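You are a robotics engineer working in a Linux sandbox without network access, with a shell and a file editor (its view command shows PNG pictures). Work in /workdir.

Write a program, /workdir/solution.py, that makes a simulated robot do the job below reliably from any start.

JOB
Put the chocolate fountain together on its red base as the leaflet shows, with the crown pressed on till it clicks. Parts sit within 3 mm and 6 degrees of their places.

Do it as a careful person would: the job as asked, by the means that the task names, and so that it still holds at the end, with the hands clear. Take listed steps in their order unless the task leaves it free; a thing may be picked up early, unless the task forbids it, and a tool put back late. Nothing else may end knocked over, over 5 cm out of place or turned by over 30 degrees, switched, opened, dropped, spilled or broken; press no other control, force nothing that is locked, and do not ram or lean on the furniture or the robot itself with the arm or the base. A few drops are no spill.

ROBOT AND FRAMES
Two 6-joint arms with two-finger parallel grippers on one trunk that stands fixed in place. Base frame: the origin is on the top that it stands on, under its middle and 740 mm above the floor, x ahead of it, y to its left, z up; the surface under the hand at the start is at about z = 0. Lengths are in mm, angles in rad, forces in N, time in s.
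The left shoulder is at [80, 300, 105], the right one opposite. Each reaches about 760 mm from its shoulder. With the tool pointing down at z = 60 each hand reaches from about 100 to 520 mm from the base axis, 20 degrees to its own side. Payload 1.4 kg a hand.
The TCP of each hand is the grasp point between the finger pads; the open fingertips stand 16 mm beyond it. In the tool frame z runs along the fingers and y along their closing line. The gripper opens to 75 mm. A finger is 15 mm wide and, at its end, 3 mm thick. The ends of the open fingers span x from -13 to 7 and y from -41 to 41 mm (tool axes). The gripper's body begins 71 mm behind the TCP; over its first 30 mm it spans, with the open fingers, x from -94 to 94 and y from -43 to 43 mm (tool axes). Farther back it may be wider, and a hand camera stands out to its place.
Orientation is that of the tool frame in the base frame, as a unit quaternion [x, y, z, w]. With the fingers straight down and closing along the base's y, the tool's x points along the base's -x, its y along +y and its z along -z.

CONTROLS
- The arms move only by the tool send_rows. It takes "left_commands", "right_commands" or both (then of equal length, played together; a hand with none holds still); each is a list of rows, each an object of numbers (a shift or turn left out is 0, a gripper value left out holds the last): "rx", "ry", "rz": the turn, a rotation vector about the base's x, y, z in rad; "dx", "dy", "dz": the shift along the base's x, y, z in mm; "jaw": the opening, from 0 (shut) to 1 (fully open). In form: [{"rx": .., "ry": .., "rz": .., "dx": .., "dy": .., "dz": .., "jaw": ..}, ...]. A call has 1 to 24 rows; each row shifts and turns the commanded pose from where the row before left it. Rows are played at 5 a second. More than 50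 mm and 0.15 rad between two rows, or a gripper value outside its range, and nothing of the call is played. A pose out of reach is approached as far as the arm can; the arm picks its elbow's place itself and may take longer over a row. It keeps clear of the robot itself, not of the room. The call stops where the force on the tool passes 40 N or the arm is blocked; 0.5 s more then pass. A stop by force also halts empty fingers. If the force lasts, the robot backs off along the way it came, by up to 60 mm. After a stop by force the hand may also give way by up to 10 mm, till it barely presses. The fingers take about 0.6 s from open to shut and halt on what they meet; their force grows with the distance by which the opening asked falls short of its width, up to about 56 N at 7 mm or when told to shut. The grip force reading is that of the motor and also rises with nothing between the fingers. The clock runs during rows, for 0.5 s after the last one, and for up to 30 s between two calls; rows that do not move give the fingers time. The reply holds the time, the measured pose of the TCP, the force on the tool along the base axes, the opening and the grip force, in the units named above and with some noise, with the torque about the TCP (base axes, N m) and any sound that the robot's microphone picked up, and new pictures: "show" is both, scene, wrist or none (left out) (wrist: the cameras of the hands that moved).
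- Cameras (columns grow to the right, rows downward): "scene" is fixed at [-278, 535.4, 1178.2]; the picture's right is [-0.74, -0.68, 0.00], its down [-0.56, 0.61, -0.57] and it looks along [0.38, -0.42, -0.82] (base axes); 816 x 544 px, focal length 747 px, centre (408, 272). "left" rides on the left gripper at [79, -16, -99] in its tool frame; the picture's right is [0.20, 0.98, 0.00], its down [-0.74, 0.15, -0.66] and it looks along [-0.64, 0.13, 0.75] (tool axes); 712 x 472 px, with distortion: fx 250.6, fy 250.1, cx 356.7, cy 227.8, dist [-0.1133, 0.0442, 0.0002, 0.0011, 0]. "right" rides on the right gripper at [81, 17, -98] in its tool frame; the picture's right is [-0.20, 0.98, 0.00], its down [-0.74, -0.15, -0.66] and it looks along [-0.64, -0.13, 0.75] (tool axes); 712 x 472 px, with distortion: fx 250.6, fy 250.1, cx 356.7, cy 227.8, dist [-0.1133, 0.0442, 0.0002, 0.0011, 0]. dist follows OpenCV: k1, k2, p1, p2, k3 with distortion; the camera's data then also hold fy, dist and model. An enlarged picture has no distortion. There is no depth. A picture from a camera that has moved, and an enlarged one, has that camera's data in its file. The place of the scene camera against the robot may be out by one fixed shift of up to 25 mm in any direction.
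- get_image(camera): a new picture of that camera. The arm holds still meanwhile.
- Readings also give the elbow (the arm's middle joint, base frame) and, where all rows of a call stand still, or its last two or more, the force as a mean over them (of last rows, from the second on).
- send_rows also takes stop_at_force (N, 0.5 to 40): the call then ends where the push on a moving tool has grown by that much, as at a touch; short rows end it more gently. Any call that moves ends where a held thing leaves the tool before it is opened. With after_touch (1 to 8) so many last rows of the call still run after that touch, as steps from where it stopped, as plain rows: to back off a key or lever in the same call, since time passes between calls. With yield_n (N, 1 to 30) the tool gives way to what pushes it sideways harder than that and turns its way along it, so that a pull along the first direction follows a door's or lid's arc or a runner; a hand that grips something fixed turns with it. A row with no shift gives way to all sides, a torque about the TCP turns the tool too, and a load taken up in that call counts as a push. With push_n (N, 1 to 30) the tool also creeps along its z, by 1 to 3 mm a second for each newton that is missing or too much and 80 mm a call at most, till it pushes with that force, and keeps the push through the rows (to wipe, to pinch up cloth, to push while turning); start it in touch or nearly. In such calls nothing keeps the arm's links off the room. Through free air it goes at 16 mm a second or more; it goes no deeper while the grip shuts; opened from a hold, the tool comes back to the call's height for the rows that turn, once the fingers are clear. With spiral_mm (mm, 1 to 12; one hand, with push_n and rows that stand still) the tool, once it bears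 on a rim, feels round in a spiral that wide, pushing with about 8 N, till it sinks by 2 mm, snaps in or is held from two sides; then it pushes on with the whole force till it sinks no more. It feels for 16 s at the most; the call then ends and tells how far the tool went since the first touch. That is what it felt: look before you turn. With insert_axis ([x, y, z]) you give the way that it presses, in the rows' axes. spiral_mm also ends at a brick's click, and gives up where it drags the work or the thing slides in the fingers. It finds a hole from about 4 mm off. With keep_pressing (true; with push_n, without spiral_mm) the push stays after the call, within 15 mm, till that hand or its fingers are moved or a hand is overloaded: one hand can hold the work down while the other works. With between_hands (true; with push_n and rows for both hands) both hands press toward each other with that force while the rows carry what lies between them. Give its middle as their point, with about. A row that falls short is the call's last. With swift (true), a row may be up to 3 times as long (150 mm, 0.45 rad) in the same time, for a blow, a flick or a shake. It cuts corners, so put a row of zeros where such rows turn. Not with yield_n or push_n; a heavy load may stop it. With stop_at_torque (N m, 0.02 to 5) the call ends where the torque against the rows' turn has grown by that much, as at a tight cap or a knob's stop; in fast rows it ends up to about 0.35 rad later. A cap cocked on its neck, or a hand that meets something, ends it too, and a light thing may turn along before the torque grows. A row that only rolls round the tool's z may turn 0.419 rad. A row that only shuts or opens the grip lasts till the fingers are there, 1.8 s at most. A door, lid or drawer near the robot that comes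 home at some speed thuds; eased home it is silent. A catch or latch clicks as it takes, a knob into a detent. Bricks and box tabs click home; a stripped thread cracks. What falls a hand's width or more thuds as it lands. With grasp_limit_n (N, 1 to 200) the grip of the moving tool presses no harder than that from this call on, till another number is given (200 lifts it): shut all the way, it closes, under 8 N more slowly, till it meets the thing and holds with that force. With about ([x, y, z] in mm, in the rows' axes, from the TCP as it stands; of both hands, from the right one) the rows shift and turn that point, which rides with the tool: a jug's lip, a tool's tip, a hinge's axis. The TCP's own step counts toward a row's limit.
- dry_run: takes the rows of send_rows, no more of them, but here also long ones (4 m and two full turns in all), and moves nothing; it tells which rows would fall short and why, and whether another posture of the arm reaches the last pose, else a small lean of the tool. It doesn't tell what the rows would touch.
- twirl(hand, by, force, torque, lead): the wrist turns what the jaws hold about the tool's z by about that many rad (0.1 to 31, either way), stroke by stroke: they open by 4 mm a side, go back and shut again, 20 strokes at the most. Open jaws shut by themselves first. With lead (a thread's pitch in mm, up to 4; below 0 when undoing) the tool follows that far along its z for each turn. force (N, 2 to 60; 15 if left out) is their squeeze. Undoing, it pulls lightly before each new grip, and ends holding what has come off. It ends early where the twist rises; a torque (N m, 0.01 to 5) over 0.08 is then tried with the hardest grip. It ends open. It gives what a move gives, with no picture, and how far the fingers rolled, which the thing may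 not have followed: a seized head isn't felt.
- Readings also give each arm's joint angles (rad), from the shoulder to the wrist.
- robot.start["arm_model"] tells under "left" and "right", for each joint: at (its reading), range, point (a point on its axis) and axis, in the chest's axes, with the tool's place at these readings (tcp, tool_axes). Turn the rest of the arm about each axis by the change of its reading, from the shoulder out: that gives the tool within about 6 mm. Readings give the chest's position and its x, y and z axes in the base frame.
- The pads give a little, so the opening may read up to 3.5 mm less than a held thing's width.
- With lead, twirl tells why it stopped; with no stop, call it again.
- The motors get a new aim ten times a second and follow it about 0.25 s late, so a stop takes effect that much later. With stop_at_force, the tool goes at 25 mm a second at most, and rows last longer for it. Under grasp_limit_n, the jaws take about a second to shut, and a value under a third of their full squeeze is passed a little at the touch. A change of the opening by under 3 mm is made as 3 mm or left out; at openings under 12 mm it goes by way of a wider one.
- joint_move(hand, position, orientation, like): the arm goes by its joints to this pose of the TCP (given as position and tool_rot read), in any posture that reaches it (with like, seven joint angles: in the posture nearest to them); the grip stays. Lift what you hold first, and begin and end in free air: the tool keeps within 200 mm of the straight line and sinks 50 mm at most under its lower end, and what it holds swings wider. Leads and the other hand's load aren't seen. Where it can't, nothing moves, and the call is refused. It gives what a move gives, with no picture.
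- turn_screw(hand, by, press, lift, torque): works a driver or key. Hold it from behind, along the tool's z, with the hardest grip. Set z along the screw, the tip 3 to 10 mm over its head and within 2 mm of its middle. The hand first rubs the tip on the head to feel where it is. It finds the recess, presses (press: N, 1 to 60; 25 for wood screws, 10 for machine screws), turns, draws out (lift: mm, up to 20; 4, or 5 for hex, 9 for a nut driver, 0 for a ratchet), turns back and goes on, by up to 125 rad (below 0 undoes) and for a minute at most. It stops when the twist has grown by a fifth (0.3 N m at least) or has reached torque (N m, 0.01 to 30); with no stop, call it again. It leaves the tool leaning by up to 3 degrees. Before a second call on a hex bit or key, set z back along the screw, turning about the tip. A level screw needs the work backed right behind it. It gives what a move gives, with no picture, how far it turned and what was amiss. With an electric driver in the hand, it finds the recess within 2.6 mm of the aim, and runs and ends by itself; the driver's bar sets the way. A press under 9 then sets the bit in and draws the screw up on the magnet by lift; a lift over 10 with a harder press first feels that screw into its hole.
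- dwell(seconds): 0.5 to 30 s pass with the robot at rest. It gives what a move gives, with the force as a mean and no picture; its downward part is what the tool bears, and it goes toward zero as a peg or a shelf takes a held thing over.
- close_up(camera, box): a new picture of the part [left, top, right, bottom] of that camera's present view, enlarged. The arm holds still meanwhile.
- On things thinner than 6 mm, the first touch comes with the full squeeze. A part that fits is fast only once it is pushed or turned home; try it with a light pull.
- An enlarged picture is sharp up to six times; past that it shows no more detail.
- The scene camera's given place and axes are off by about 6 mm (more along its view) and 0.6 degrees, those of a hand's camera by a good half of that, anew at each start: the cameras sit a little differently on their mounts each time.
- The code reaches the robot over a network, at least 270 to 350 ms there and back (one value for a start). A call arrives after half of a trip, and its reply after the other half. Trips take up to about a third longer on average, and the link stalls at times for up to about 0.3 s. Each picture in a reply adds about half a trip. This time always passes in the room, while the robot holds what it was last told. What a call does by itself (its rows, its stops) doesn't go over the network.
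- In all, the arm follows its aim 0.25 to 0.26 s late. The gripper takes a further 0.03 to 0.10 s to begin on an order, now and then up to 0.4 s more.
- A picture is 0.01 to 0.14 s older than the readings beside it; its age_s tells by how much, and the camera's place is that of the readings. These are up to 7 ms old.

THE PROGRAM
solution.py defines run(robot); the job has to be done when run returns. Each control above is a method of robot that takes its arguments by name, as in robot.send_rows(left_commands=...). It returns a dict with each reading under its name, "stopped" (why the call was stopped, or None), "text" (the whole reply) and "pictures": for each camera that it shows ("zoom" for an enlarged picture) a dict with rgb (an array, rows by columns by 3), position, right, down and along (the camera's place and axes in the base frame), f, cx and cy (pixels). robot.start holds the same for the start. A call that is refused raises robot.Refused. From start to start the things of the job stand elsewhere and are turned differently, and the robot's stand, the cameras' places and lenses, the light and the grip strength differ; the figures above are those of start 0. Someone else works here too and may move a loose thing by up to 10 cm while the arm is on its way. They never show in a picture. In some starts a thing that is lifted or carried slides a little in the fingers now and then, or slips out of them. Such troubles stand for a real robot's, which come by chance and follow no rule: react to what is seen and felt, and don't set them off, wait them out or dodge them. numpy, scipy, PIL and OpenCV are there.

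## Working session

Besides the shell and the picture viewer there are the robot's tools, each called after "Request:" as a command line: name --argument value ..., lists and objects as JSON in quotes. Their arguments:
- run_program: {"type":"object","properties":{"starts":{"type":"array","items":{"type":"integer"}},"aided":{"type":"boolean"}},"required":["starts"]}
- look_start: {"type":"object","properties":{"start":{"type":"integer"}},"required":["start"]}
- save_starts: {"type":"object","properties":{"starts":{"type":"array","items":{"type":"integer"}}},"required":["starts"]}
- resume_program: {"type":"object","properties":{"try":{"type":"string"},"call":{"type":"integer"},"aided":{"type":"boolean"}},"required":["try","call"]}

Start 0 reads:
time: 0.0
left_position: [399.3, 296.6, 130.2]
left_tool_rot: [-0.004, 1.0, -0.004, 0.004]
left_wrist_force: [-0.6, 0.5, -0.6]
left_moment: [0.01, -0.04, 0.0]
left_opening: 75.0
left_grip_force: 0.1
left_joint angles: [0.003, 0.433, 0.0, 1.274, 1.428, 1.562, 0.014]
left_elbow: [191.0, 298.8, 344.8]
right_position: [399.6, -297.1, 130.8]
right_tool_rot: [0.005, 1.0, 0.004, 0.004]
right_wrist_force: [0.2, 0.9, -0.4]
right_moment: [0.02, 0.0, 0.01]
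right_opening: 75.0
right_grip_force: 0.1
right_joint angles: [0.003, 0.433, 0.0, 1.272, 1.429, 1.564, 0.014]
right_elbow: [190.9, -300.0, 344.8]
chest position: [0.0, -0.1, 105.0]
chest axes: [[1.0, 0.0, 0.0], [0.0, 1.0, 0.0], [0.0, 0.0, 1.0]]
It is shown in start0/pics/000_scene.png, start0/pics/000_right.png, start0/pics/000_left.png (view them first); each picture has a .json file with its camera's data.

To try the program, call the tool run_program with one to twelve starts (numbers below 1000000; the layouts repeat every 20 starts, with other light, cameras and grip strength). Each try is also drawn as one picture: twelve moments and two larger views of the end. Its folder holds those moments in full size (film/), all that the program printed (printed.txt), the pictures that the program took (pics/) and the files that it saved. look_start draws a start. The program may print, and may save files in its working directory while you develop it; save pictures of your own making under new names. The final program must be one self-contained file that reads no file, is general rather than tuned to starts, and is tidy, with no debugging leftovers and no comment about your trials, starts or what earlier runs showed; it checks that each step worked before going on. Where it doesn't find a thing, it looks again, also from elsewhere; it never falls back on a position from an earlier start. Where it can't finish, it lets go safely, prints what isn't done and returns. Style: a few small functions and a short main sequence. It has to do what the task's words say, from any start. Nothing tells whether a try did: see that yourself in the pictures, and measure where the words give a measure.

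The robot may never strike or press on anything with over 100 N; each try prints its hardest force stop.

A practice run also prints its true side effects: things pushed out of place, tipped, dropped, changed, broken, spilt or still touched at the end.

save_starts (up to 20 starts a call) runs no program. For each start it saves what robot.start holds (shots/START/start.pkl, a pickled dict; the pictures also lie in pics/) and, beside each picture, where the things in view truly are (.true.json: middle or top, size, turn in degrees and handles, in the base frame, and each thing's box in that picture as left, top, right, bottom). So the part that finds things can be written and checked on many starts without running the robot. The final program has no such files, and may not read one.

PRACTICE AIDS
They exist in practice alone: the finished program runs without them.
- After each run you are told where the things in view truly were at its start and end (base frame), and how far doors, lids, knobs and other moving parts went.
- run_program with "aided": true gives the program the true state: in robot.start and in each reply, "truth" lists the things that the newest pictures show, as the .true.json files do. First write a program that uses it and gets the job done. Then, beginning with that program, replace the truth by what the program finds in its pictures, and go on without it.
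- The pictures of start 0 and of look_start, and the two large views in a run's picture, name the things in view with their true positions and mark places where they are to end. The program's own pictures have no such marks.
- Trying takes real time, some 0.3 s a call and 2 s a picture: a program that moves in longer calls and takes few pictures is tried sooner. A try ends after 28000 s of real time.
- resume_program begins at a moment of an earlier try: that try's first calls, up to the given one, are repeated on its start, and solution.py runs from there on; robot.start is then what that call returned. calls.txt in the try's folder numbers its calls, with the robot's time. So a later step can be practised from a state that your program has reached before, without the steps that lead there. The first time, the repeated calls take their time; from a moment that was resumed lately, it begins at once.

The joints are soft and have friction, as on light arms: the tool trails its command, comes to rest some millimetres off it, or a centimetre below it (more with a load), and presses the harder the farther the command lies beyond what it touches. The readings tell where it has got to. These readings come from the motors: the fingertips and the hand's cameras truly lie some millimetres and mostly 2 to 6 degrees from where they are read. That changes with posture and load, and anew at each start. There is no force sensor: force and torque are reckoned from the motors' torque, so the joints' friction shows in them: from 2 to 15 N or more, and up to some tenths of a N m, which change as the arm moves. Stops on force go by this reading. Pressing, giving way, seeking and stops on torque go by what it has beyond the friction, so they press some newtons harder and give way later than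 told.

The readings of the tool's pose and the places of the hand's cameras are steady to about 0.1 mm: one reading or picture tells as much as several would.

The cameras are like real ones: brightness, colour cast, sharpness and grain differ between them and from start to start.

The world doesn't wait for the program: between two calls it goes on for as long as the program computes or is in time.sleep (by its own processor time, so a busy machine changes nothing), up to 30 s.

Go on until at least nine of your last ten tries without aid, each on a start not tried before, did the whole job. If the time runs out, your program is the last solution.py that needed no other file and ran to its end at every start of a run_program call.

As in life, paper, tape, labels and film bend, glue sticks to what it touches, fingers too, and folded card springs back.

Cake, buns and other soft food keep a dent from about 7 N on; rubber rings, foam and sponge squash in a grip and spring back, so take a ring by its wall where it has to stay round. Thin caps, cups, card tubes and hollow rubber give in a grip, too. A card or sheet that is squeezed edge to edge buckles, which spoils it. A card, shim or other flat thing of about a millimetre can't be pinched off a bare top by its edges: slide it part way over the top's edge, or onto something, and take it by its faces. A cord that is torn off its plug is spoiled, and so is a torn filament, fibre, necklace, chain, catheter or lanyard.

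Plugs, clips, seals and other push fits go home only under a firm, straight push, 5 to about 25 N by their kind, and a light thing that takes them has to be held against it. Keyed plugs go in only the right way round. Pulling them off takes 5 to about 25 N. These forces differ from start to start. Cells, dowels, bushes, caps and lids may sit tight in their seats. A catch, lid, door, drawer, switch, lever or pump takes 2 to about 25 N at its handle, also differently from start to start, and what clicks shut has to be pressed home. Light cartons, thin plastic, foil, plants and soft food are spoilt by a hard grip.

```bash
cd /workdir; ls -laR . | head -50; cat start0/pics/*.json; nproc; free -g; python3 -c "import cv2, numpy, scipy; print(cv2.__version__, numpy.__version__, scipy.__version__)"; pip list 2>/dev/null
```

```text
.:
total 16
drwxr-xr-x  4 agent agent 4096 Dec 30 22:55 .
drwxr-xr-x 22 root  root  4096 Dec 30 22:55 ..
drwxr-xr-x  2 agent agent 4096 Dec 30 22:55 pics
drwxr-xr-x  3 agent agent 4096 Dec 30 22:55 start0

./pics:
total 8
drwxr-xr-x 2 agent agent 4096 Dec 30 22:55 .
drwxr-xr-x 4 agent agent 4096 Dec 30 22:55 ..

./start0:
total 12
drwxr-xr-x 3 agent agent 4096 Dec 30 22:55 .
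drwxr-xr-x 4 agent agent 4096 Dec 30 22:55 ..
drwxr-xr-x 2 agent agent 4096 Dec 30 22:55 pics

./start0/pics:
total 1572
drwxr-xr-x 2 agent agent   4096 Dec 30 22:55 .
drwxr-xr-x 3 agent agent   4096 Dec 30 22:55 ..
-rw-r--r-- 1 agent agent    273 Jan  1  1970 000_left.json
-rw-r--r-- 1 agent agent 465826 Jan  1  1970 000_left.png
-rw-r--r-- 1 agent agent    275 Jan  1  1970 000_right.json
-rw-r--r-- 1 agent agent 481110 Jan  1  1970 000_right.png
-rw-r--r-- 1 agent agent    198 Jan  1  1970 000_scene.json
-rw-r--r-- 1 agent agent 636069 Jan  1  1970 000_scene.png
{"position": [318.1, 280.9, 228.6], "right": [-0.2119, 0.9772, -0.0106], "down": [0.7319, 0.1658, 0.661], "along": [0.6477, 0.1323, -0.7503], "f": 250.6, "cx": 356.7, "cy": 227.8, "fy": 250.1, "dist": [-0.1133, 0.0442, 0.0002, 0.0011, 0], "model": "radial", "age_s": 0.035}{"position": [317.3, -279.6, 227.8], "right": [0.2125, 0.9771, 0.0086], "down": [0.7314, -0.1649, 0.6617], "along": [0.6479, -0.1343, -0.7497], "f": 250.6, "cx": 356.7, "cy": 227.8, "fy": 250.1, "dist": [-0.1133, 0.0442, 0.0002, 0.0011, 0], "model": "radial", "age_s": 0.026}{"position": [-278.0, 535.4, 1178.2], "right": [-0.7366, -0.6764, 0.0], "down": [-0.5577, 0.6073, -0.5658], "along": [0.3827, -0.4167, -0.8246], "f": 747.3, "cx": 408.0, "cy": 272.0, "age_s": 0.048}2
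               total        used        free      shared  buff/cache   available
Mem:               3           0           3           0           0           3
Swap:              0           0           0
4.12.0 2.3.5 1.16.1
```

View /workdir/start0/pics/000_scene.png

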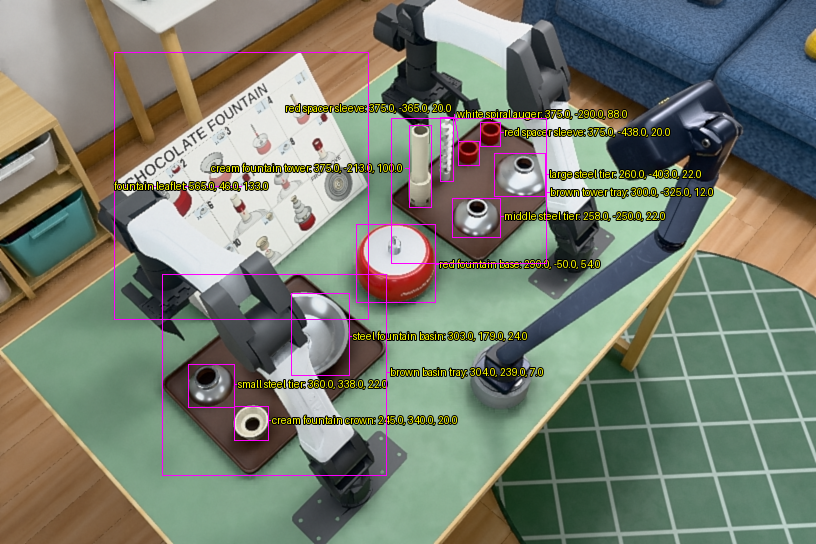

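View /workdir/start0/pics/000_right.png

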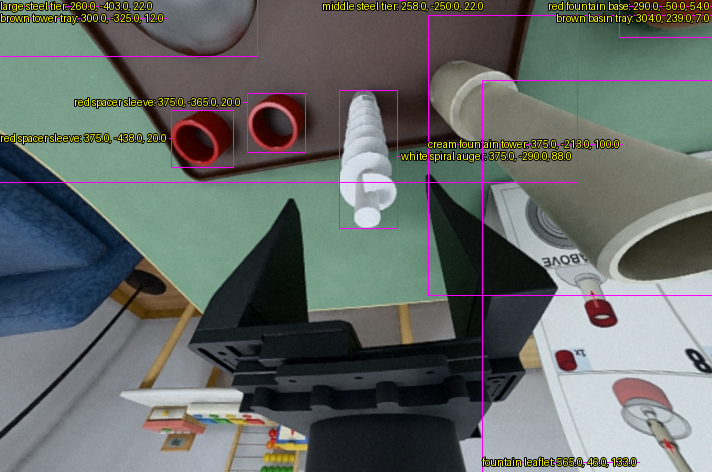

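View /workdir/start0/pics/000_left.png

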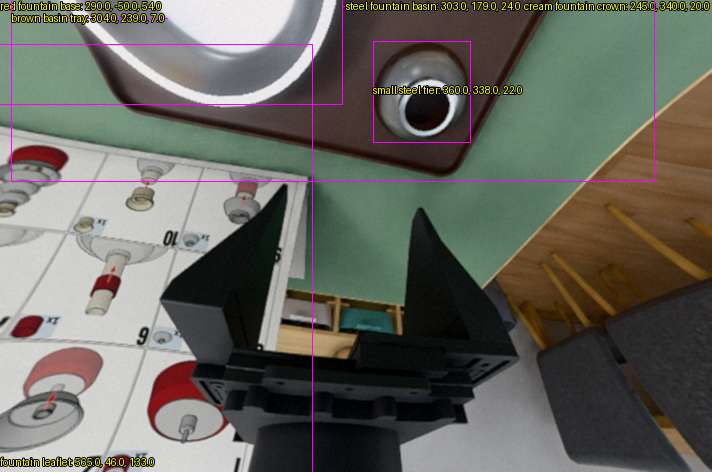

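Request:
save_starts --starts '[0,1,2,3,4,5,6,7,8,9,10,11,12,13,14,15,16,17,18,19]'

```text
shots/0: start.pkl, pics/000_scene.true.json, pics/000_right.true.json, pics/000_left.true.json
shots/1: start.pkl, pics/000_scene.true.json, pics/000_right.true.json, pics/000_left.true.json
shots/2: start.pkl, pics/000_scene.true.json, pics/000_right.true.json, pics/000_left.true.json
shots/3: start.pkl, pics/000_scene.true.json, pics/000_right.true.json, pics/000_left.true.json
shots/4: start.pkl, pics/000_scene.true.json, pics/000_right.true.json, pics/000_left.true.json
shots/5: start.pkl, pics/000_scene.true.json, pics/000_right.true.json, pics/000_left.true.json
shots/6: start.pkl, pics/000_scene.true.json, pics/000_right.true.json, pics/000_left.true.json
shots/7: start.pkl, pics/000_scene.true.json, pics/000_right.true.json, pics/000_left.true.json
shots/8: start.pkl, pics/000_scene.true.json, pics/000_right.true.json, pics/000_left.true.json
shots/9: start.pkl, pics/000_scene.true.json, pics/000_right.true.json, pics/000_left.true.json
shots/10: start.pkl, pics/000_scene.true.json, pics/000_right.true.json, pics/000_left.true.json
shots/11: start.pkl, pics/000_scene.true.json, pics/000_right.true.json, pics/000_left.true.json
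shots/12: start.pkl, pics/000_scene.true.json, pics/000_right.true.json, pics/000_left.true.json
shots/13: start.pkl, pics/000_scene.true.json, pics/000_right.true.json, pics/000_left.true.json
shots/14: start.pkl, pics/000_scene.true.json, pics/000_right.true.json, pics/000_left.true.json
shots/15: start.pkl, pics/000_scene.true.json, pics/000_right.true.json, pics/000_left.true.json
shots/16: start.pkl, pics/000_scene.true.json, pics/000_right.true.json, pics/000_left.true.json
shots/17: start.pkl, pics/000_scene.true.json, pics/000_right.true.json, pics/000_left.true.json
shots/18: start.pkl, pics/000_scene.true.json, pics/000_right.true.json, pics/000_left.true.json
shots/19: start.pkl, pics/000_scene.true.json, pics/000_right.true.json, pics/000_left.true.json
```

```bash
cd /workdir; ls shots/0/pics; cat shots/0/pics/000_scene.true.json | python3 -m json.tool --compact; python3 -c "
import pickle
d=pickle.load(open('shots/0/start.pkl','rb'))
for k,v in d.items():
    if k=='pictures':
        for c,p in v.items(): print(c,{a:(b if a!='rgb' else b.shape) for a,b in p.items()})
    else: print(k,v)
"
```

```text
000_left.json
000_left.png
000_left.true.json
000_right.json
000_right.png
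000_right.true.json
000_scene.json
000_scene.png
000_scene.true.json
{"time_s":0.0,"things":[{"name":"red fountain base","centre":[290.0,-50.0,54.0],"size":[150.0,150.0,108.0],"yaw":-90.0,"tilt":0,"foot_top_z":[0.0,108.0],"box":[356,224,435,302]},{"name":"steel fountain basin","centre":[303.0,179.0,24.0],"size":[168.0,168.0,38.0],"yaw":179.0,"tilt":0,"foot_top_z":[5.0,43.0],"box":[291,293,349,375]},{"name":"white spiral auger","centre":[375.0,-290.0,88.0],"size":[23.0,23.0,165.0],"yaw":180.0,"tilt":0,"foot_top_z":[5.0,170.0],"box":[440,117,453,181]},{"name":"cream fountain tower","centre":[375.0,-213.0,100.0],"size":[43.0,43.0,190.0],"yaw":-180.0,"tilt":0,"foot_top_z":[5.0,195.0],"box":[409,125,431,207]},{"name":"large steel tier","centre":[260.0,-403.0,22.0],"size":[116.0,116.0,34.0],"yaw":-180.0,"tilt":0,"foot_top_z":[5.0,39.0],"box":[494,153,545,196]},{"name":"red spacer sleeve","centre":[375.0,-365.0,20.0],"size":[41.0,41.0,30.0],"yaw":-180.0,"tilt":0,"foot_top_z":[5.0,35.0],"box":[458,141,479,165]},{"name":"middle steel tier","centre":[258.0,-250.0,22.0],"size":[96.0,96.0,34.0],"yaw":-180.0,"tilt":0,"foot_top_z":[5.0,39.0],"box":[452,198,500,237]},{"name":"red spacer sleeve","centre":[375.0,-438.0,20.0],"size":[41.0,41.0,30.0],"yaw":180.0,"tilt":0,"foot_top_z":[5.0,35.0],"box":[480,122,500,146]},{"name":"small steel tier","centre":[360.0,338.0,22.0],"size":[78.0,78.0,34.0],"yaw":179.0,"tilt":0,"foot_top_z":[5.0,39.0],"box":[188,364,234,407]},{"name":"cream fountain crown","centre":[245.0,340.0,20.0],"size":[54.0,54.0,30.0],"yaw":179.0,"tilt":0,"foot_top_z":[5.0,35.0],"box":[234,406,268,440]},{"name":"brown tower tray","centre":[300.0,-325.0,12.0],"size":[240.0,320.0,23.0],"yaw":-180.0,"tilt":0,"foot_top_z":[0.0,23.0],"box":[391,118,546,263]},{"name":"brown basin tray","centre":[304.0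,239.0,7.0],"size":[240.0,320.0,14.0],"yaw":179.0,"tilt":0,"foot_top_z":[0.0,14.0],"box":[162,274,386,475]},{"name":"fountain leaflet","centre":[565.0,46.0,133.0],"size":[420.0,193.0,265.0],"yaw":-88.0,"tilt":0,"foot_top_z":[0.0,265.0],"box":[114,52,368,319]}]}
stopped None
text time: 0.0
left_position: [399.3, 296.6, 130.2]
left_tool_rot: [-0.004, 1.0, -0.004, 0.004]
left_wrist_force: [-0.6, 0.5, -0.6]
left_moment: [0.01, -0.04, 0.0]
left_opening: 75.0
left_grip_force: 0.1
left_joint angles: [0.003, 0.433, 0.0, 1.274, 1.428, 1.562, 0.014]
left_elbow: [191.0, 298.8, 344.8]
right_position: [399.6, -297.1, 130.8]
right_tool_rot: [0.005, 1.0, 0.004, 0.004]
right_wrist_force: [0.2, 0.9, -0.4]
right_moment: [0.02, 0.0, 0.01]
right_opening: 75.0
right_grip_force: 0.1
right_joint angles: [0.003, 0.433, 0.0, 1.272, 1.429, 1.564, 0.014]
right_elbow: [190.9, -300.0, 344.8]
chest position: [0.0, -0.1, 105.0]
chest axes: [[1.0, 0.0, 0.0], [0.0, 1.0, 0.0], [0.0, 0.0, 1.0]]
time 0.0
left_position [399.3, 296.6, 130.2]
left_tool_rot [-0.004, 1.0, -0.004, 0.004]
left_wrist_force [-0.6, 0.5, -0.6]
left_moment [0.01, -0.04, 0.0]
left_opening 75.0
left_grip_force 0.1
left_joint angles [0.003, 0.433, 0.0, 1.274, 1.428, 1.562, 0.014]
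left_elbow [191.0, 298.8, 344.8]
right_position [399.6, -297.1, 130.8]
right_tool_rot [0.005, 1.0, 0.004, 0.004]
right_wrist_force [0.2, 0.9, -0.4]
right_moment [0.02, 0.0, 0.01]
right_opening 75.0
right_grip_force 0.1
right_joint angles [0.003, 0.433, 0.0, 1.272, 1.429, 1.564, 0.014]
right_elbow [190.9, -300.0, 344.8]
chest position [0.0, -0.1, 105.0]
chest axes [[1.0, 0.0, 0.0], [0.0, 1.0, 0.0], [0.0, 0.0, 1.0]]
scene {'position': array([-278. ,  535.4, 1178.2]), 'right': array([-0.7366, -0.6764,  0.    ]), 'down': array([-0.5577,  0.6073, -0.5658]), 'along': array([ 0.3827, -0.4167, -0.8246]), 'f': 747.3, 'cx': 408.0, 'cy': 272.0, 'age_s': 0.048, 'rgb': (544, 816, 3)}
right {'position': array([ 317.3, -279.6,  227.8]), 'right': array([0.2125, 0.9771, 0.0086]), 'down': array([ 0.7314, -0.1649,  0.6617]), 'along': array([ 0.6479, -0.1343, -0.7497]), 'f': 250.6, 'cx': 356.7, 'cy': 227.8, 'fy': 250.1, 'dist': array([-0.1133,  0.0442,  0.0002,  0.0011,  0.    ]), 'model': 'radial', 'age_s': 0.026, 'rgb': (472, 712, 3)}
left {'position': array([318.1, 280.9, 228.6]), 'right': array([-0.2119,  0.9772, -0.0106]), 'down': array([0.7319, 0.1658, 0.661 ]), 'along': array([ 0.6477,  0.1323, -0.7503]), 'f': 250.6, 'cx': 356.7, 'cy': 227.8, 'fy': 250.1, 'dist': array([-0.1133,  0.0442,  0.0002,  0.0011,  0.    ]), 'model': 'radial', 'age_s': 0.035, 'rgb': (472, 712, 3)}
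arm_model {'left': {'at': [0.00419, 0.43232, 0.0, 1.27409, 1.4275, 1.56155, 0.01361], 'range': [[-2.58309, 3.01942], [-1.53589, 2.05949], [0.0, 0.0], [0.03491, 3.05433], [-1.53589, 1.53589], [0.03491, 3.10669], [-2.05949, 2.05949]], 'point': [[60.0, 300.0, -40.9], [80.0, 299.9, 0.0], [80.0, 299.9, 0.0], [190.6, 299.4, 239.7], [441.5, 298.4, 266.1], [481.5, 298.2, 192.4], [442.3, 298.1, 156.8]], 'axis': [[0.0, 0.0, -1.0], [0.0042, 1.0, 0.0], [0.0, 0.0, 0.0], [0.0042, 1.0, 0.0], [0.0042, 1.0, 0.0], [1.0, -0.0042, 0.0076], [-0.0076, 0.0092, 0.9999]], 'slides': [False, False, False, False, False, False, False], 'tcp': [399.3, 296.4, 25.4], 'tool_axes': [[-0.9999, -0.0094, -0.0075], [-0.0093, 0.9999, -0.0093], [0.0076, -0.0092, -0.9999]]}, 'right': {'at': [0.00314, 0.43267, 0.0, 1.272, 1.42873, 1.56416, 0.01326], 'range': [[-2.58309, 3.01942], [-1.53589, 2.05949], [0.0, 0.0], [0.03491, 3.05433], [-1.53589, 1.53589], [0.03491, 3.10669], [-2.05949, 2.05949]], 'point': [[60.0, -300.0, -40.9], [80.0, -299.9, 0.0], [80.0, -299.9, 0.0], [190.7, -299.6, 239.7], [441.5, -298.7, 266.5], [481.6, -298.6, 192.8], [442.4, -298.5, 157.2]], 'axis': [[0.0, 0.0, 1.0], [-0.0032, 1.0, 0.0], [0.0, 0.0, 0.0], [-0.0032, 1.0, 0.0], [-0.0032, 1.0, 0.0], [-1.0, -0.0032, -0.0082], [0.0081, 0.0067, -0.9999]], 'slides': [False, False, False, False, False, False, False], 'tcp': [399.5, -297.2, 25.8], 'tool_axes': [[-0.9999, 0.01, -0.0081], [0.0099, 0.9999, 0.0068], [0.0081, 0.0067, -0.9999]]}}
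```

```bash
cd /workdir; python3 -c "
import cv2, numpy as np
for k in range(4):
    ims=[cv2.imread(f'shots/{i}/pics/000_scene.png') for i in range(k*6,min(20,k*6+6))]
    while len(ims)<6: ims.append(np.zeros_like(ims[0]))
    m=np.vstack([np.hstack(ims[i:i+2]) for i in (0,2,4)])
    cv2.imwrite(f'/tmp/m{k}.png',m)
"
```

```text
(no output)
```

View /tmp/m0.png

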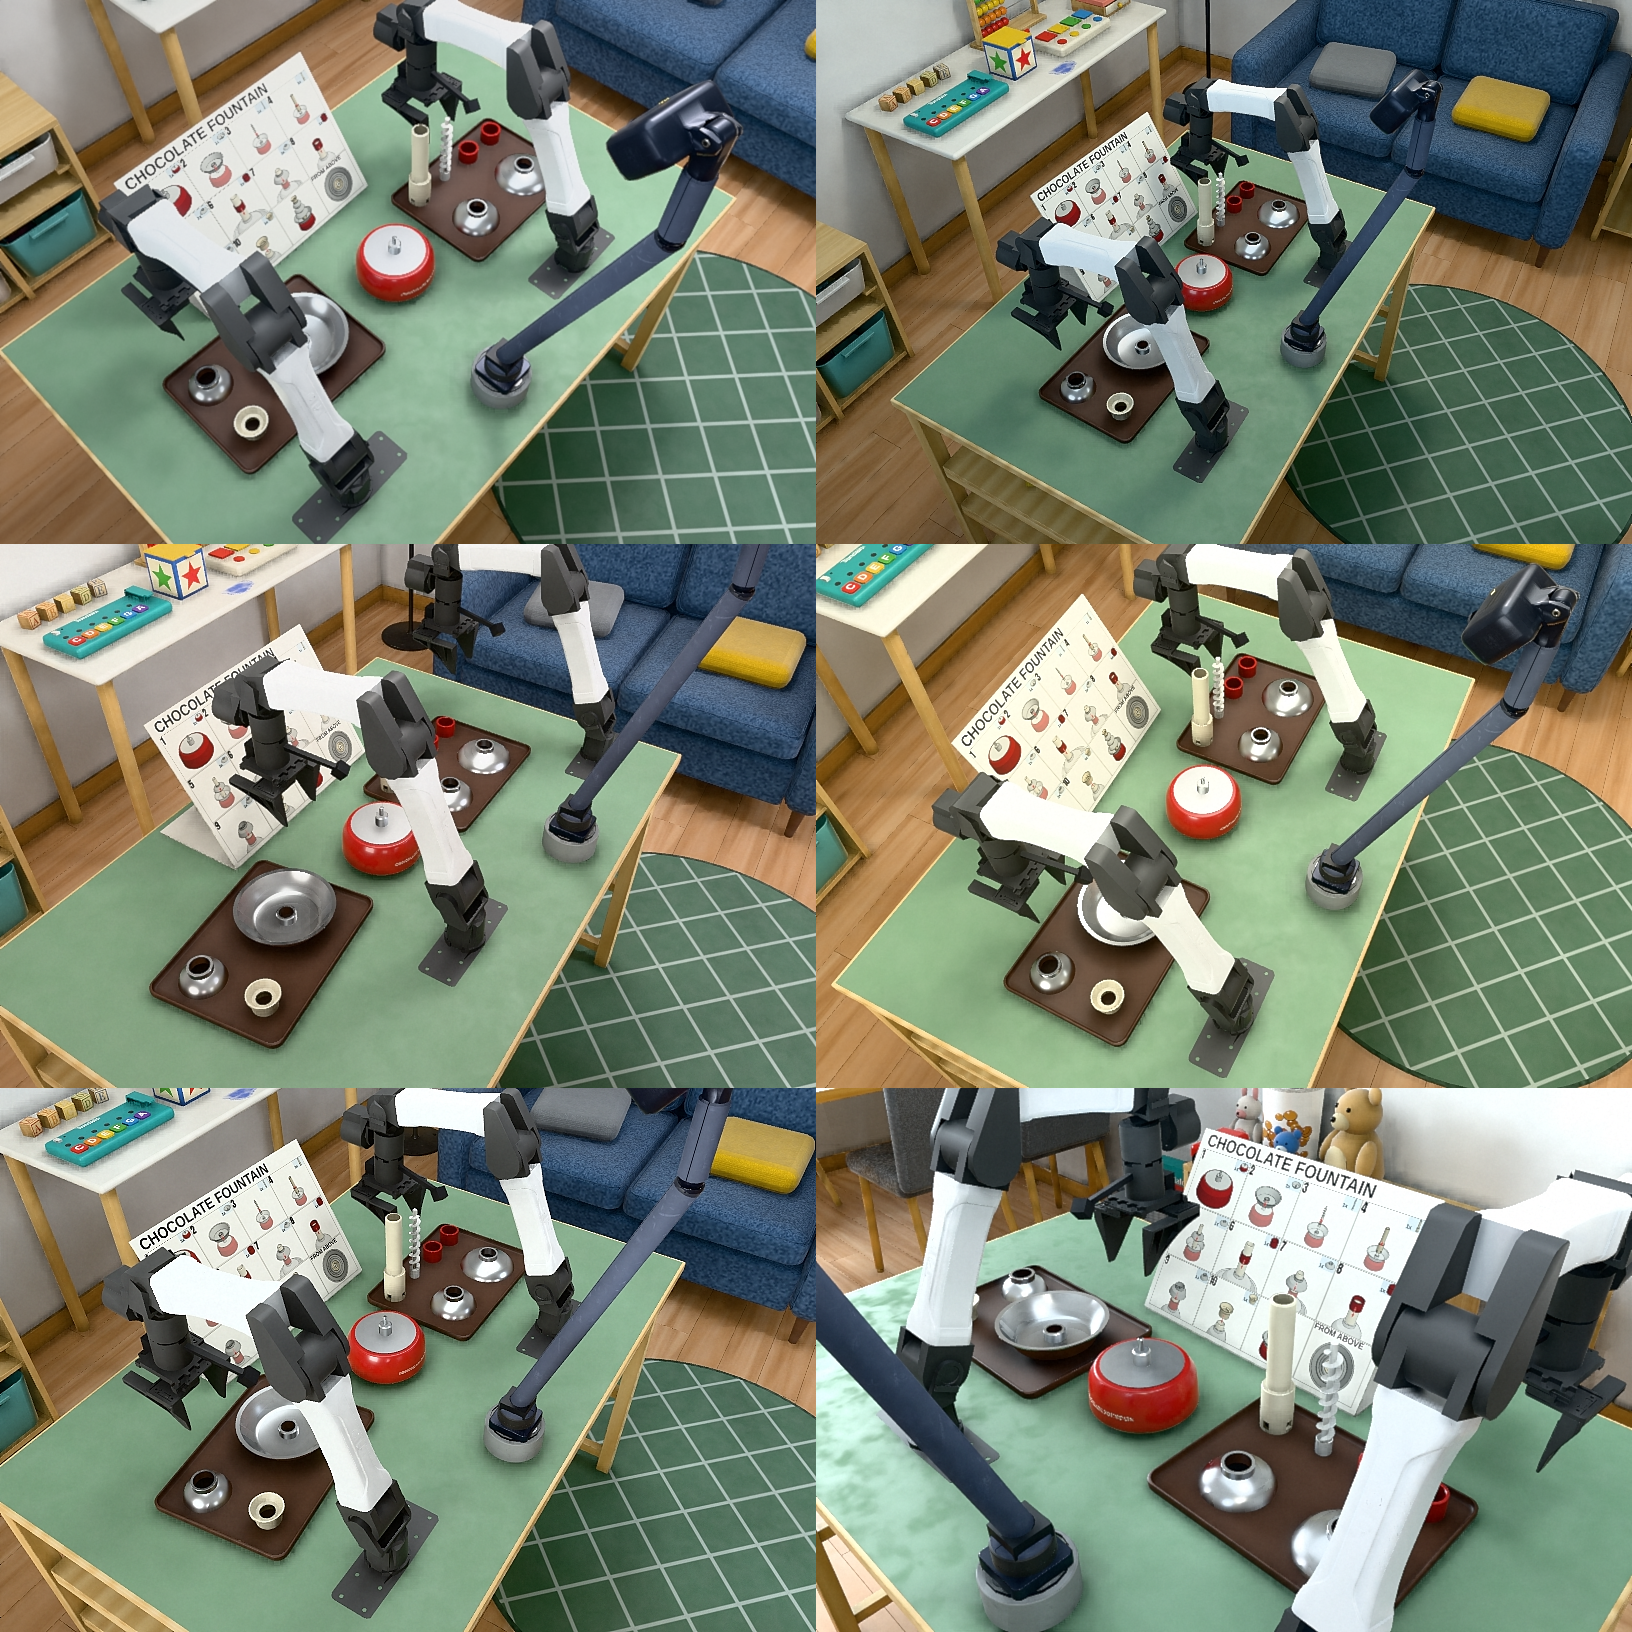

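```bash
cd /workdir; python3 -c "
import json,pickle
for i in range(20):
    d=json.load(open(f'shots/{i}/pics/000_scene.true.json'))
    s=pickle.load(open(f'shots/{i}/start.pkl','rb'))
    print(i, s['pictures']['scene']['position'], s['pictures']['scene']['along'], s['pictures']['scene']['f'], s['left_position'], s['right_position'], s['chest position'])
    print('   ', '; '.join(f\"{t['name'].replace('fountain ','').replace('steel ','').replace('spacer ','').replace('spiral ','').split(' ',0)[0]} {int(t['centre'][0])},{int(t['centre'][1])},{int(t['yaw'])}\" for t in d['things']))
"; python3 -c "
import json,collections
S=collections.defaultdict(set)
for i in range(20):
    d=json.load(open(f'/workdir/shots/{i}/pics/000_scene.true.json'))
    for t in d['things']: S[t['name']].add((tuple(t['size']),tuple(t['foot_top_z'])))
for k,v in S.items(): print(k,v)
"
```

```text
0 [-278.   535.4 1178.2] [ 0.3827 -0.4167 -0.8246] 747.3 [399.3, 296.6, 130.2] [399.6, -297.1, 130.8] [0.0, -0.1, 105.0]
    red base 290,-50,-90; basin 303,179,179; white auger 375,-290,180; cream tower 375,-213,-180; large tier 260,-403,-180; red sleeve 375,-365,-180; middle tier 258,-250,-180; red sleeve 375,-438,180; small tier 360,338,179; cream crown 245,340,179; brown tower tray 300,-325,-180; brown basin tray 304,239,179; leaflet 565,46,-88
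1 [-374.9 1038.  1277.5] [ 0.3577 -0.6414 -0.6787] 747.3 [397.3, 296.8, 131.9] [399.5, -296.7, 130.7] [-0.1, 0.1, 105.0]
    red base 290,-50,-90; basin 308,178,178; white auger 375,-290,180; cream tower 375,-213,-180; large tier 260,-403,-180; red sleeve 375,-365,-180; middle tier 258,-250,-180; red sleeve 375,-438,180; small tier 368,336,178; cream crown 253,339,178; brown tower tray 300,-325,-180; brown basin tray 310,238,178; leaflet 565,-101,-94
2 [-282.  1021.8  987.3] [ 0.3978 -0.6319 -0.6651] 747.3 [399.5, 296.1, 129.9] [399.1, -296.6, 130.2] [-0.0, -0.0, 105.1]
    red base 290,200,-90; basin 332,430,-173; white auger 375,-40,180; cream tower 375,37,-180; large tier 260,-153,-180; red sleeve 375,-115,-180; middle tier 258,0,-180; red sleeve 375,-188,180; small tier 368,596,-173; cream crown 253,582,-173; leaflet 583,175,-90; brown basin tray 325,490,-173; brown tower tray 300,-75,-180
3 [-113.2  674.  1181.3] [ 0.2526 -0.5314 -0.8086] 727.6 [399.4, 296.7, 122.2] [399.6, -296.8, 130.8] [-0.1, 0.1, 105.0]
    red base 290,-50,-90; basin 310,210,179; white auger 375,-290,180; cream tower 375,-213,-180; large tier 260,-403,-180; red sleeve 375,-365,-180; middle tier 258,-250,-180; red sleeve 375,-438,180; small tier 369,369,179; cream crown 254,371,179; brown basin tray 312,270,179; brown tower tray 300,-325,-180; leaflet 586,-37,-88
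4 [-273.6  779.3 1004.4] [ 0.3732 -0.6049 -0.7034] 747.3 [396.9, 296.1, 132.4] [400.0, -297.8, 130.8] [0.1, -0.2, 105.0]
    red base 290,-50,-90; basin 329,193,-173; white auger 375,-290,180; cream tower 375,-213,-180; large tier 260,-403,-180; red sleeve 375,-365,-180; middle tier 258,-250,-180; red sleeve 375,-438,180; small tier 364,359,-173; cream crown 249,345,-173; brown basin tray 322,253,-173; brown tower tray 300,-325,-180; leaflet 586,-42,-93
5 [-233.6 -471.3  655.2] [ 0.6005  0.5558 -0.5749] 747.3 [399.3, 296.9, 130.3] [399.6, -297.5, 130.7] [-0.1, 0.1, 105.0]
    red base 290,150,-90; basin 300,365,180; white auger 375,-90,180; cream tower 375,-13,-180; large tier 260,-203,-180; red sleeve 375,-165,-180; middle tier 258,-50,-180; red sleeve 375,-238,180; small tier 355,525,-180; cream crown 240,525,180; brown basin tray 300,425,-180; leaflet 558,132,-90; brown tower tray 300,-125,-180
6 [-435.6 -855.7  853.2] [ 0.5761  0.5787 -0.5773] 747.3 [399.6, 296.4, 130.6] [399.6, -296.9, 130.8] [-0.1, -0.1, 105.0]
    red base 290,-50,-90; basin 307,195,179; white auger 375,-290,180; cream tower 375,-213,-180; large tier 260,-403,-180; red sleeve 375,-365,-180; middle tier 258,-250,-180; red sleeve 375,-438,180; small tier 365,354,179; cream crown 250,356,179; brown basin tray 308,255,179; brown tower tray 300,-325,-180; leaflet 569,29,-95
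7 [-301.4 1172.8 1376.3] [ 0.3088 -0.5974 -0.7401] 747.3 [399.9, 296.1, 124.0] [399.0, -296.4, 130.6] [0.0, -0.1, 105.0]
    red base 290,150,-90; basin 307,397,178; white auger 375,-90,180; cream tower 375,-13,-180; large tier 260,-203,-180; red sleeve 375,-165,-180; middle tier 258,-50,-180; red sleeve 375,-238,180; small tier 369,554,178; cream crown 254,559,178; leaflet 583,219,-88; brown basin tray 309,457,178; brown tower tray 300,-125,-180
8 [-282.3 -433.3  696.9] [ 0.6428  0.4758 -0.6004] 747.3 [399.3, 296.9, 130.3] [399.7, -296.8, 130.6] [-0.2, 0.0, 105.0]
    red base 290,100,-90; basin 318,333,-176; white auger 375,-140,180; cream tower 375,-63,-180; large tier 260,-253,-180; red sleeve 375,-215,-180; middle tier 258,-100,-180; red sleeve 375,-288,180; small tier 362,496,-176; cream crown 248,489,-176; brown basin tray 314,393,-176; brown tower tray 300,-175,-180; leaflet 563,124,-91
9 [ 44.3 617.8 768. ] [ 0.2081 -0.6709 -0.7117] 531.2 [399.6, 296.6, 112.4] [399.3, -296.5, 130.8] [0.0, 0.2, 105.0]
    red base 290,-50,-90; basin 304,180,179; white auger 375,-290,180; cream tower 375,-213,-180; large tier 260,-403,-180; red sleeve 375,-365,-180; middle tier 258,-250,-180; red sleeve 375,-438,180; small tier 361,339,179; cream crown 246,341,179; brown basin tray 304,240,179; brown tower tray 300,-325,-180; leaflet 594,-19,-90
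10 [-159.1  694.4 1162.7] [ 0.2868 -0.5424 -0.7896] 736.1 [399.4, 296.7, 130.3] [399.0, -297.0, 130.5] [-0.1, -0.1, 104.9]
    red base 290,-50,-90; basin 312,222,180; white auger 375,-290,180; cream tower 375,-213,-180; large tier 260,-403,-180; red sleeve 375,-365,-180; middle tier 258,-250,-180; red sleeve 375,-438,180; small tier 369,381,180; cream crown 254,382,180; brown basin tray 313,282,180; brown tower tray 300,-325,-180; leaflet 569,17,-86
11 [  57.7   35.  1062.8] [ 0.1858 -0.1332 -0.9735] 747.3 [398.9, 296.9, 118.1] [399.2, -296.6, 130.8] [0.1, -0.0, 105.1]
    red base 290,-50,-90; basin 300,165,180; white auger 375,-290,180; cream tower 375,-213,-180; large tier 260,-403,-180; red sleeve 375,-365,-180; middle tier 258,-250,-180; red sleeve 375,-438,180; small tier 355,325,-180; cream crown 240,325,180; brown tower tray 300,-325,-180; brown basin tray 300,225,-180; leaflet 583,-56,-95
12 [-543.7 1025.8 1190.9] [ 0.4766 -0.6221 -0.6212] 747.3 [399.5, 296.6, 130.6] [399.4, -296.3, 130.8] [0.1, 0.2, 105.0]Traceback (most recent call last):
  File "<string>", line 7, in <module>
    print('   ', '; '.join(f"{t['name'].replace('fountain ','').replace('steel ','').replace('spacer ','').replace('spiral ','').split(' ',0)[0]} {int(t['centre'][0])},{int(t['centre'][1])},{int(t['yaw'])}" for t in d['things']))
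                 ~~~~~~~~~^^^^^^^^^^^^^^^^^^^^^^^^^^^^^^^^^^^^^^^^^^^^^^^^^^^^^^^^^^^^^^^^^^^^^^^^^^^^^^^^^^^^^^^^^^^^^^^^^^^^^^^^^^^^^^^^^^^^^^^^^^^^^^^^^^^^^^^^^^^^^^^^^^^^^^^^^^^^^^^^^^^^^^^^^^^^^^^^^^^^^^^^^^^^^^^^^^^^^^^^^^
  File "<string>", line 7, in <genexpr>
    print('   ', '; '.join(f"{t['name'].replace('fountain ','').replace('steel ','').replace('spacer ','').replace('spiral ','').split(' ',0)[0]} {int(t['centre'][0])},{int(t['centre'][1])},{int(t['yaw'])}" for t in d['things']))
                                                                                                                                                                                                   ~^^^^^^^
KeyError: 'yaw'
Traceback (most recent call last):
  File "<string>", line 6, in <module>
    for t in d['things']: S[t['name']].add((tuple(t['size']),tuple(t['foot_top_z'])))
                                                  ~^^^^^^^^
KeyError: 'size'
```

```bash
cd /workdir; python3 -c "
import json,pickle
for i in range(12,20):
    d=json.load(open(f'shots/{i}/pics/000_scene.true.json'))
    s=pickle.load(open(f'shots/{i}/start.pkl','rb'))
    print(i, s['pictures']['scene']['position'], s['pictures']['scene']['along'], s['pictures']['scene']['f'], s['left_position'], s['right_position'], s['chest position'])
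    print('   ', '; '.join(f\"{t['name'].replace('fountain ','').replace('steel ','').replace('spacer ','').replace('spiral ','').split(' ',0)[0]} {int(t['centre'][0])},{int(t['centre'][1])},{t.get('yaw')}\" if 'yaw' in t else str(t) for t in d['things']))
"; python3 -c "
import json,collections
S=collections.defaultdict(set)
for i in range(20):
    d=json.load(open(f'/workdir/shots/{i}/pics/000_scene.true.json'))
    for t in d['things']: 
        if 'size' in t: S[t['name']].add((tuple(t['size']),tuple(t['foot_top_z'])))
for k,v in S.items(): print(k,v)
import pickle
for i in range(20):
    s=pickle.load(open(f'/workdir/shots/{i}/start.pkl','rb'))
    print(i,[ (c,s['pictures'][c]['f'],s['pictures'][c]['cx'],s['pictures'][c]['cy'],s['pictures'][c]['rgb'].shape, s['pictures'][c].get('dist')) for c in ('scene','left')])
"
```

```text
12 [-543.7 1025.8 1190.9] [ 0.4766 -0.6221 -0.6212] 747.3 [399.5, 296.6, 130.6] [399.4, -296.3, 130.8] [0.1, 0.2, 105.0]
    red base 290,-50,-90.0; basin 312,190,-178.0; white auger 375,-290,180.0; cream tower 375,-213,-180.0; large tier 260,-403,-180.0; red sleeve 375,-365,-180.0; middle tier 258,-250,-180.0; red sleeve 375,-438,180.0; small tier 362,351,-178.0; cream crown 247,348,-178.0; brown basin tray 310,250,-178.0; brown tower tray 300,-325,-180.0; leaflet 566,-90,-95.0; {'name': 'yellow t-shirt', 'centre': [345.0, 245.0, -223.0], 'corners': [[446.0, 15.0, -222.0], [446.0, 475.0, -222.0], [140.0, 396.0, -223.0], [140.0, 94.0, -222.0]], 'top_z': -216.0, 'own_corners': [[140.0, 396.0, -223.0], [140.0, 94.0, -222.0], [446.0, 15.0, -222.0], [446.0, 475.0, -222.0]], 'lies_open': 1.0, 'neck': [525.0, 245.0, -223.0], 'box': [206, 478, 217, 486]}
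13 [-182.4 -301.5  873.7] [ 0.4441  0.4264 -0.788 ] 747.3 [399.6, 296.3, 116.6] [399.7, -296.9, 130.6] [0.1, -0.1, 104.9]
    red base 290,200,-90.0; basin 337,452,-171.0; white auger 375,-40,180.0; cream tower 375,37,-180.0; large tier 260,-153,-180.0; red sleeve 375,-115,-180.0; middle tier 258,0,-180.0; red sleeve 375,-188,180.0; small tier 366,619,-171.0; cream crown 253,601,-171.0; leaflet 586,154,-90.0; brown basin tray 328,511,-171.0; brown tower tray 300,-75,-180.0
14 [-150.2  475.8  812.2] [ 0.3681 -0.5274 -0.7657] 679.6 [399.8, 296.4, 130.1] [399.7, -296.8, 130.9] [0.2, 0.2, 105.0]
    red base 290,-50,-90.0; basin 300,165,180.0; white auger 375,-290,180.0; cream tower 375,-213,-180.0; large tier 260,-403,-180.0; red sleeve 375,-365,-180.0; middle tier 258,-250,-180.0; red sleeve 375,-438,180.0; small tier 355,325,-180.0; cream crown 240,325,180.0; brown tower tray 300,-325,-180.0; brown basin tray 300,225,-180.0; leaflet 562,-58,-90.0
15 [-126.   783.  1165.2] [ 0.2856 -0.5201 -0.805 ] 747.3 [399.5, 296.2, 118.2] [420.3, -296.5, 128.6] [0.1, 0.0, 104.9]
    red base 290,100,-90.0; basin 300,315,180.0; white auger 375,-140,180.0; cream tower 375,-63,-180.0; large tier 260,-253,-180.0; red sleeve 375,-215,-180.0; middle tier 258,-100,-180.0; red sleeve 375,-288,180.0; small tier 355,475,-180.0; cream crown 240,475,180.0; brown basin tray 300,375,-180.0; leaflet 572,191,-96.0; brown tower tray 300,-175,-180.0
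16 [-287.8 1128.4 1253.5] [ 0.3045 -0.6827 -0.6642] 747.3 [400.0, 296.3, 117.3] [399.6, -296.7, 130.8] [0.1, -0.2, 105.1]
    red base 290,-50,-90.0; basin 318,195,-178.0; white auger 375,-290,180.0; cream tower 375,-213,-180.0; large tier 260,-403,-180.0; red sleeve 375,-365,-180.0; middle tier 258,-250,-180.0; red sleeve 375,-438,180.0; small tier 367,357,-178.0; cream crown 252,353,-178.0; brown basin tray 316,255,-178.0; brown tower tray 300,-325,-180.0; leaflet 571,-70,-93.0; {'name': 'yellow t-shirt', 'centre': [345.0, 245.0, -223.0], 'corners': [[446.0, 15.0, -222.0], [446.0, 475.0, -222.0], [140.0, 396.0, -223.0], [140.0, 94.0, -222.0]], 'top_z': -216.0, 'own_corners': [[140.0, 396.0, -223.0], [140.0, 94.0, -222.0], [446.0, 15.0, -222.0], [446.0, 475.0, -222.0]], 'lies_open': 1.0, 'neck': [525.0, 245.0, -223.0], 'box': [232, 484, 255, 496]}
17 [   7.7  -26.4 1062.8] [ 0.1972  0.0808 -0.977 ] 713.3 [399.9, 296.7, 130.3] [399.2, -296.9, 130.8] [-0.0, 0.1, 105.0]
    red base 290,150,-90.0; basin 301,428,-180.0; white auger 375,-90,180.0; cream tower 375,-13,-180.0; large tier 260,-203,-180.0; red sleeve 375,-165,-180.0; middle tier 258,-50,-180.0; red sleeve 375,-238,180.0; small tier 355,589,-180.0; cream crown 240,588,-180.0; leaflet 579,197,-83.0; brown tower tray 300,-125,-180.0; brown basin tray 301,488,-180.0
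18 [  55.4  294.4 1054.5] [ 0.1877 -0.1984 -0.962 ] 608.1 [400.0, 296.2, 121.3] [399.6, -297.0, 130.6] [-0.1, 0.1, 105.0]
    red base 290,150,-90.0; basin 307,372,180.0; white auger 375,-90,180.0; cream tower 375,-13,-180.0; large tier 260,-203,-180.0; red sleeve 375,-165,-180.0; middle tier 258,-50,-180.0; red sleeve 375,-238,180.0; small tier 362,532,180.0; cream crown 247,532,180.0; brown basin tray 307,432,180.0; leaflet 591,207,-94.0; brown tower tray 300,-125,-180.0
19 [-296.1  573.4 1134.4] [ 0.4317 -0.4738 -0.7676] 747.3 [399.1, 296.7, 123.9] [399.8, -296.8, 130.5] [-0.1, 0.1, 104.9]
    red base 290,-50,-90.0; basin 319,177,-178.0; white auger 375,-290,180.0; cream tower 375,-213,-180.0; large tier 260,-403,-180.0; red sleeve 375,-365,-180.0; middle tier 258,-250,-180.0; red sleeve 375,-438,180.0; small tier 369,339,-178.0; cream crown 254,335,-178.0; brown basin tray 317,237,-178.0; brown tower tray 300,-325,-180.0; leaflet 593,-32,-90.0
red fountain base {((150.0, 150.0, 108.0), (0.0, 108.0))}
steel fountain basin {((168.0, 168.0, 38.0), (5.0, 43.0))}
white spiral auger {((23.0, 23.0, 165.0), (5.0, 170.0))}
cream fountain tower {((43.0, 43.0, 190.0), (5.0, 195.0))}
large steel tier {((116.0, 116.0, 34.0), (5.0, 39.0))}
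red spacer sleeve {((41.0, 41.0, 30.0), (5.0, 35.0))}
middle steel tier {((96.0, 96.0, 34.0), (5.0, 39.0))}
small steel tier {((78.0, 78.0, 34.0), (5.0, 39.0))}
cream fountain crown {((54.0, 54.0, 30.0), (5.0, 35.0))}
brown tower tray {((240.0, 320.0, 23.0), (0.0, 23.0))}
brown basin tray {((240.0, 320.0, 14.0), (0.0, 14.0))}
fountain leaflet {((420.0, 193.0, 265.0), (0.0, 265.0))}
0 [('scene', 747.3, 408.0, 272.0, (544, 816, 3), None), ('left', 250.6, 356.7, 227.8, (472, 712, 3), array([-0.1133,  0.0442,  0.0002,  0.0011,  0.    ]))]
1 [('scene', 747.3, 408.0, 272.0, (544, 816, 3), None), ('left', 250.6, 356.7, 227.8, (472, 712, 3), array([-0.1133,  0.0442,  0.0002,  0.0011,  0.    ]))]
2 [('scene', 747.3, 408.0, 272.0, (544, 816, 3), None), ('left', 250.6, 356.7, 227.8, (472, 712, 3), array([-0.1133,  0.0442,  0.0002,  0.0011,  0.    ]))]
3 [('scene', 727.6, 408.0, 272.0, (544, 816, 3), None), ('left', 250.6, 356.7, 227.8, (472, 712, 3), array([-0.1133,  0.0442,  0.0002,  0.0011,  0.    ]))]
4 [('scene', 747.3, 408.0, 272.0, (544, 816, 3), None), ('left', 250.6, 356.7, 227.8, (472, 712, 3), array([-0.1133,  0.0442,  0.0002,  0.0011,  0.    ]))]
5 [('scene', 747.3, 408.0, 272.0, (544, 816, 3), None), ('left', 250.6, 356.7, 227.8, (472, 712, 3), array([-0.1133,  0.0442,  0.0002,  0.0011,  0.    ]))]
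6 [('scene', 747.3, 408.0, 272.0, (544, 816, 3), None), ('left', 250.6, 356.7, 227.8, (472, 712, 3), array([-0.1133,  0.0442,  0.0002,  0.0011,  0.    ]))]
7 [('scene', 747.3, 408.0, 272.0, (544, 816, 3), None), ('left', 250.6, 356.7, 227.8, (472, 712, 3), array([-0.1133,  0.0442,  0.0002,  0.0011,  0.    ]))]
8 [('scene', 747.3, 408.0, 272.0, (544, 816, 3), None), ('left', 250.6, 356.7, 227.8, (472, 712, 3), array([-0.1133,  0.0442,  0.0002,  0.0011,  0.    ]))]
9 [('scene', 531.2, 408.0, 272.0, (544, 816, 3), None), ('left', 250.6, 356.7, 227.8, (472, 712, 3), array([-0.1133,  0.0442,  0.0002,  0.0011,  0.    ]))]
10 [('scene', 736.1, 408.0, 272.0, (544, 816, 3), None), ('left', 250.6, 356.7, 227.8, (472, 712, 3), array([-0.1133,  0.0442,  0.0002,  0.0011,  0.    ]))]
11 [('scene', 747.3, 408.0, 272.0, (544, 816, 3), None), ('left', 250.6, 356.7, 227.8, (472, 712, 3), array([-0.1133,  0.0442,  0.0002,  0.0011,  0.    ]))]
12 [('scene', 747.3, 408.0, 272.0, (544, 816, 3), None), ('left', 250.6, 356.7, 227.8, (472, 712, 3), array([-0.1133,  0.0442,  0.0002,  0.0011,  0.    ]))]
13 [('scene', 747.3, 408.0, 272.0, (544, 816, 3), None), ('left', 250.6, 356.7, 227.8, (472, 712, 3), array([-0.1133,  0.0442,  0.0002,  0.0011,  0.    ]))]
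14 [('scene', 679.6, 408.0, 272.0, (544, 816, 3), None), ('left', 250.6, 356.7, 227.8, (472, 712, 3), array([-0.1133,  0.0442,  0.0002,  0.0011,  0.    ]))]
15 [('scene', 747.3, 408.0, 272.0, (544, 816, 3), None), ('left', 250.6, 356.7, 227.8, (472, 712, 3), array([-0.1133,  0.0442,  0.0002,  0.0011,  0.    ]))]
16 [('scene', 747.3, 408.0, 272.0, (544, 816, 3), None), ('left', 250.6, 356.7, 227.8, (472, 712, 3), array([-0.1133,  0.0442,  0.0002,  0.0011,  0.    ]))]
17 [('scene', 713.3, 408.0, 272.0, (544, 816, 3), None), ('left', 250.6, 356.7, 227.8, (472, 712, 3), array([-0.1133,  0.0442,  0.0002,  0.0011,  0.    ]))]
18 [('scene', 608.1, 408.0, 272.0, (544, 816, 3), None), ('left', 250.6, 356.7, 227.8, (472, 712, 3), array([-0.1133,  0.0442,  0.0002,  0.0011,  0.    ]))]
19 [('scene', 747.3, 408.0, 272.0, (544, 816, 3), None), ('left', 250.6, 356.7, 227.8, (472, 712, 3), array([-0.1133,  0.0442,  0.0002,  0.0011,  0.    ]))]
```

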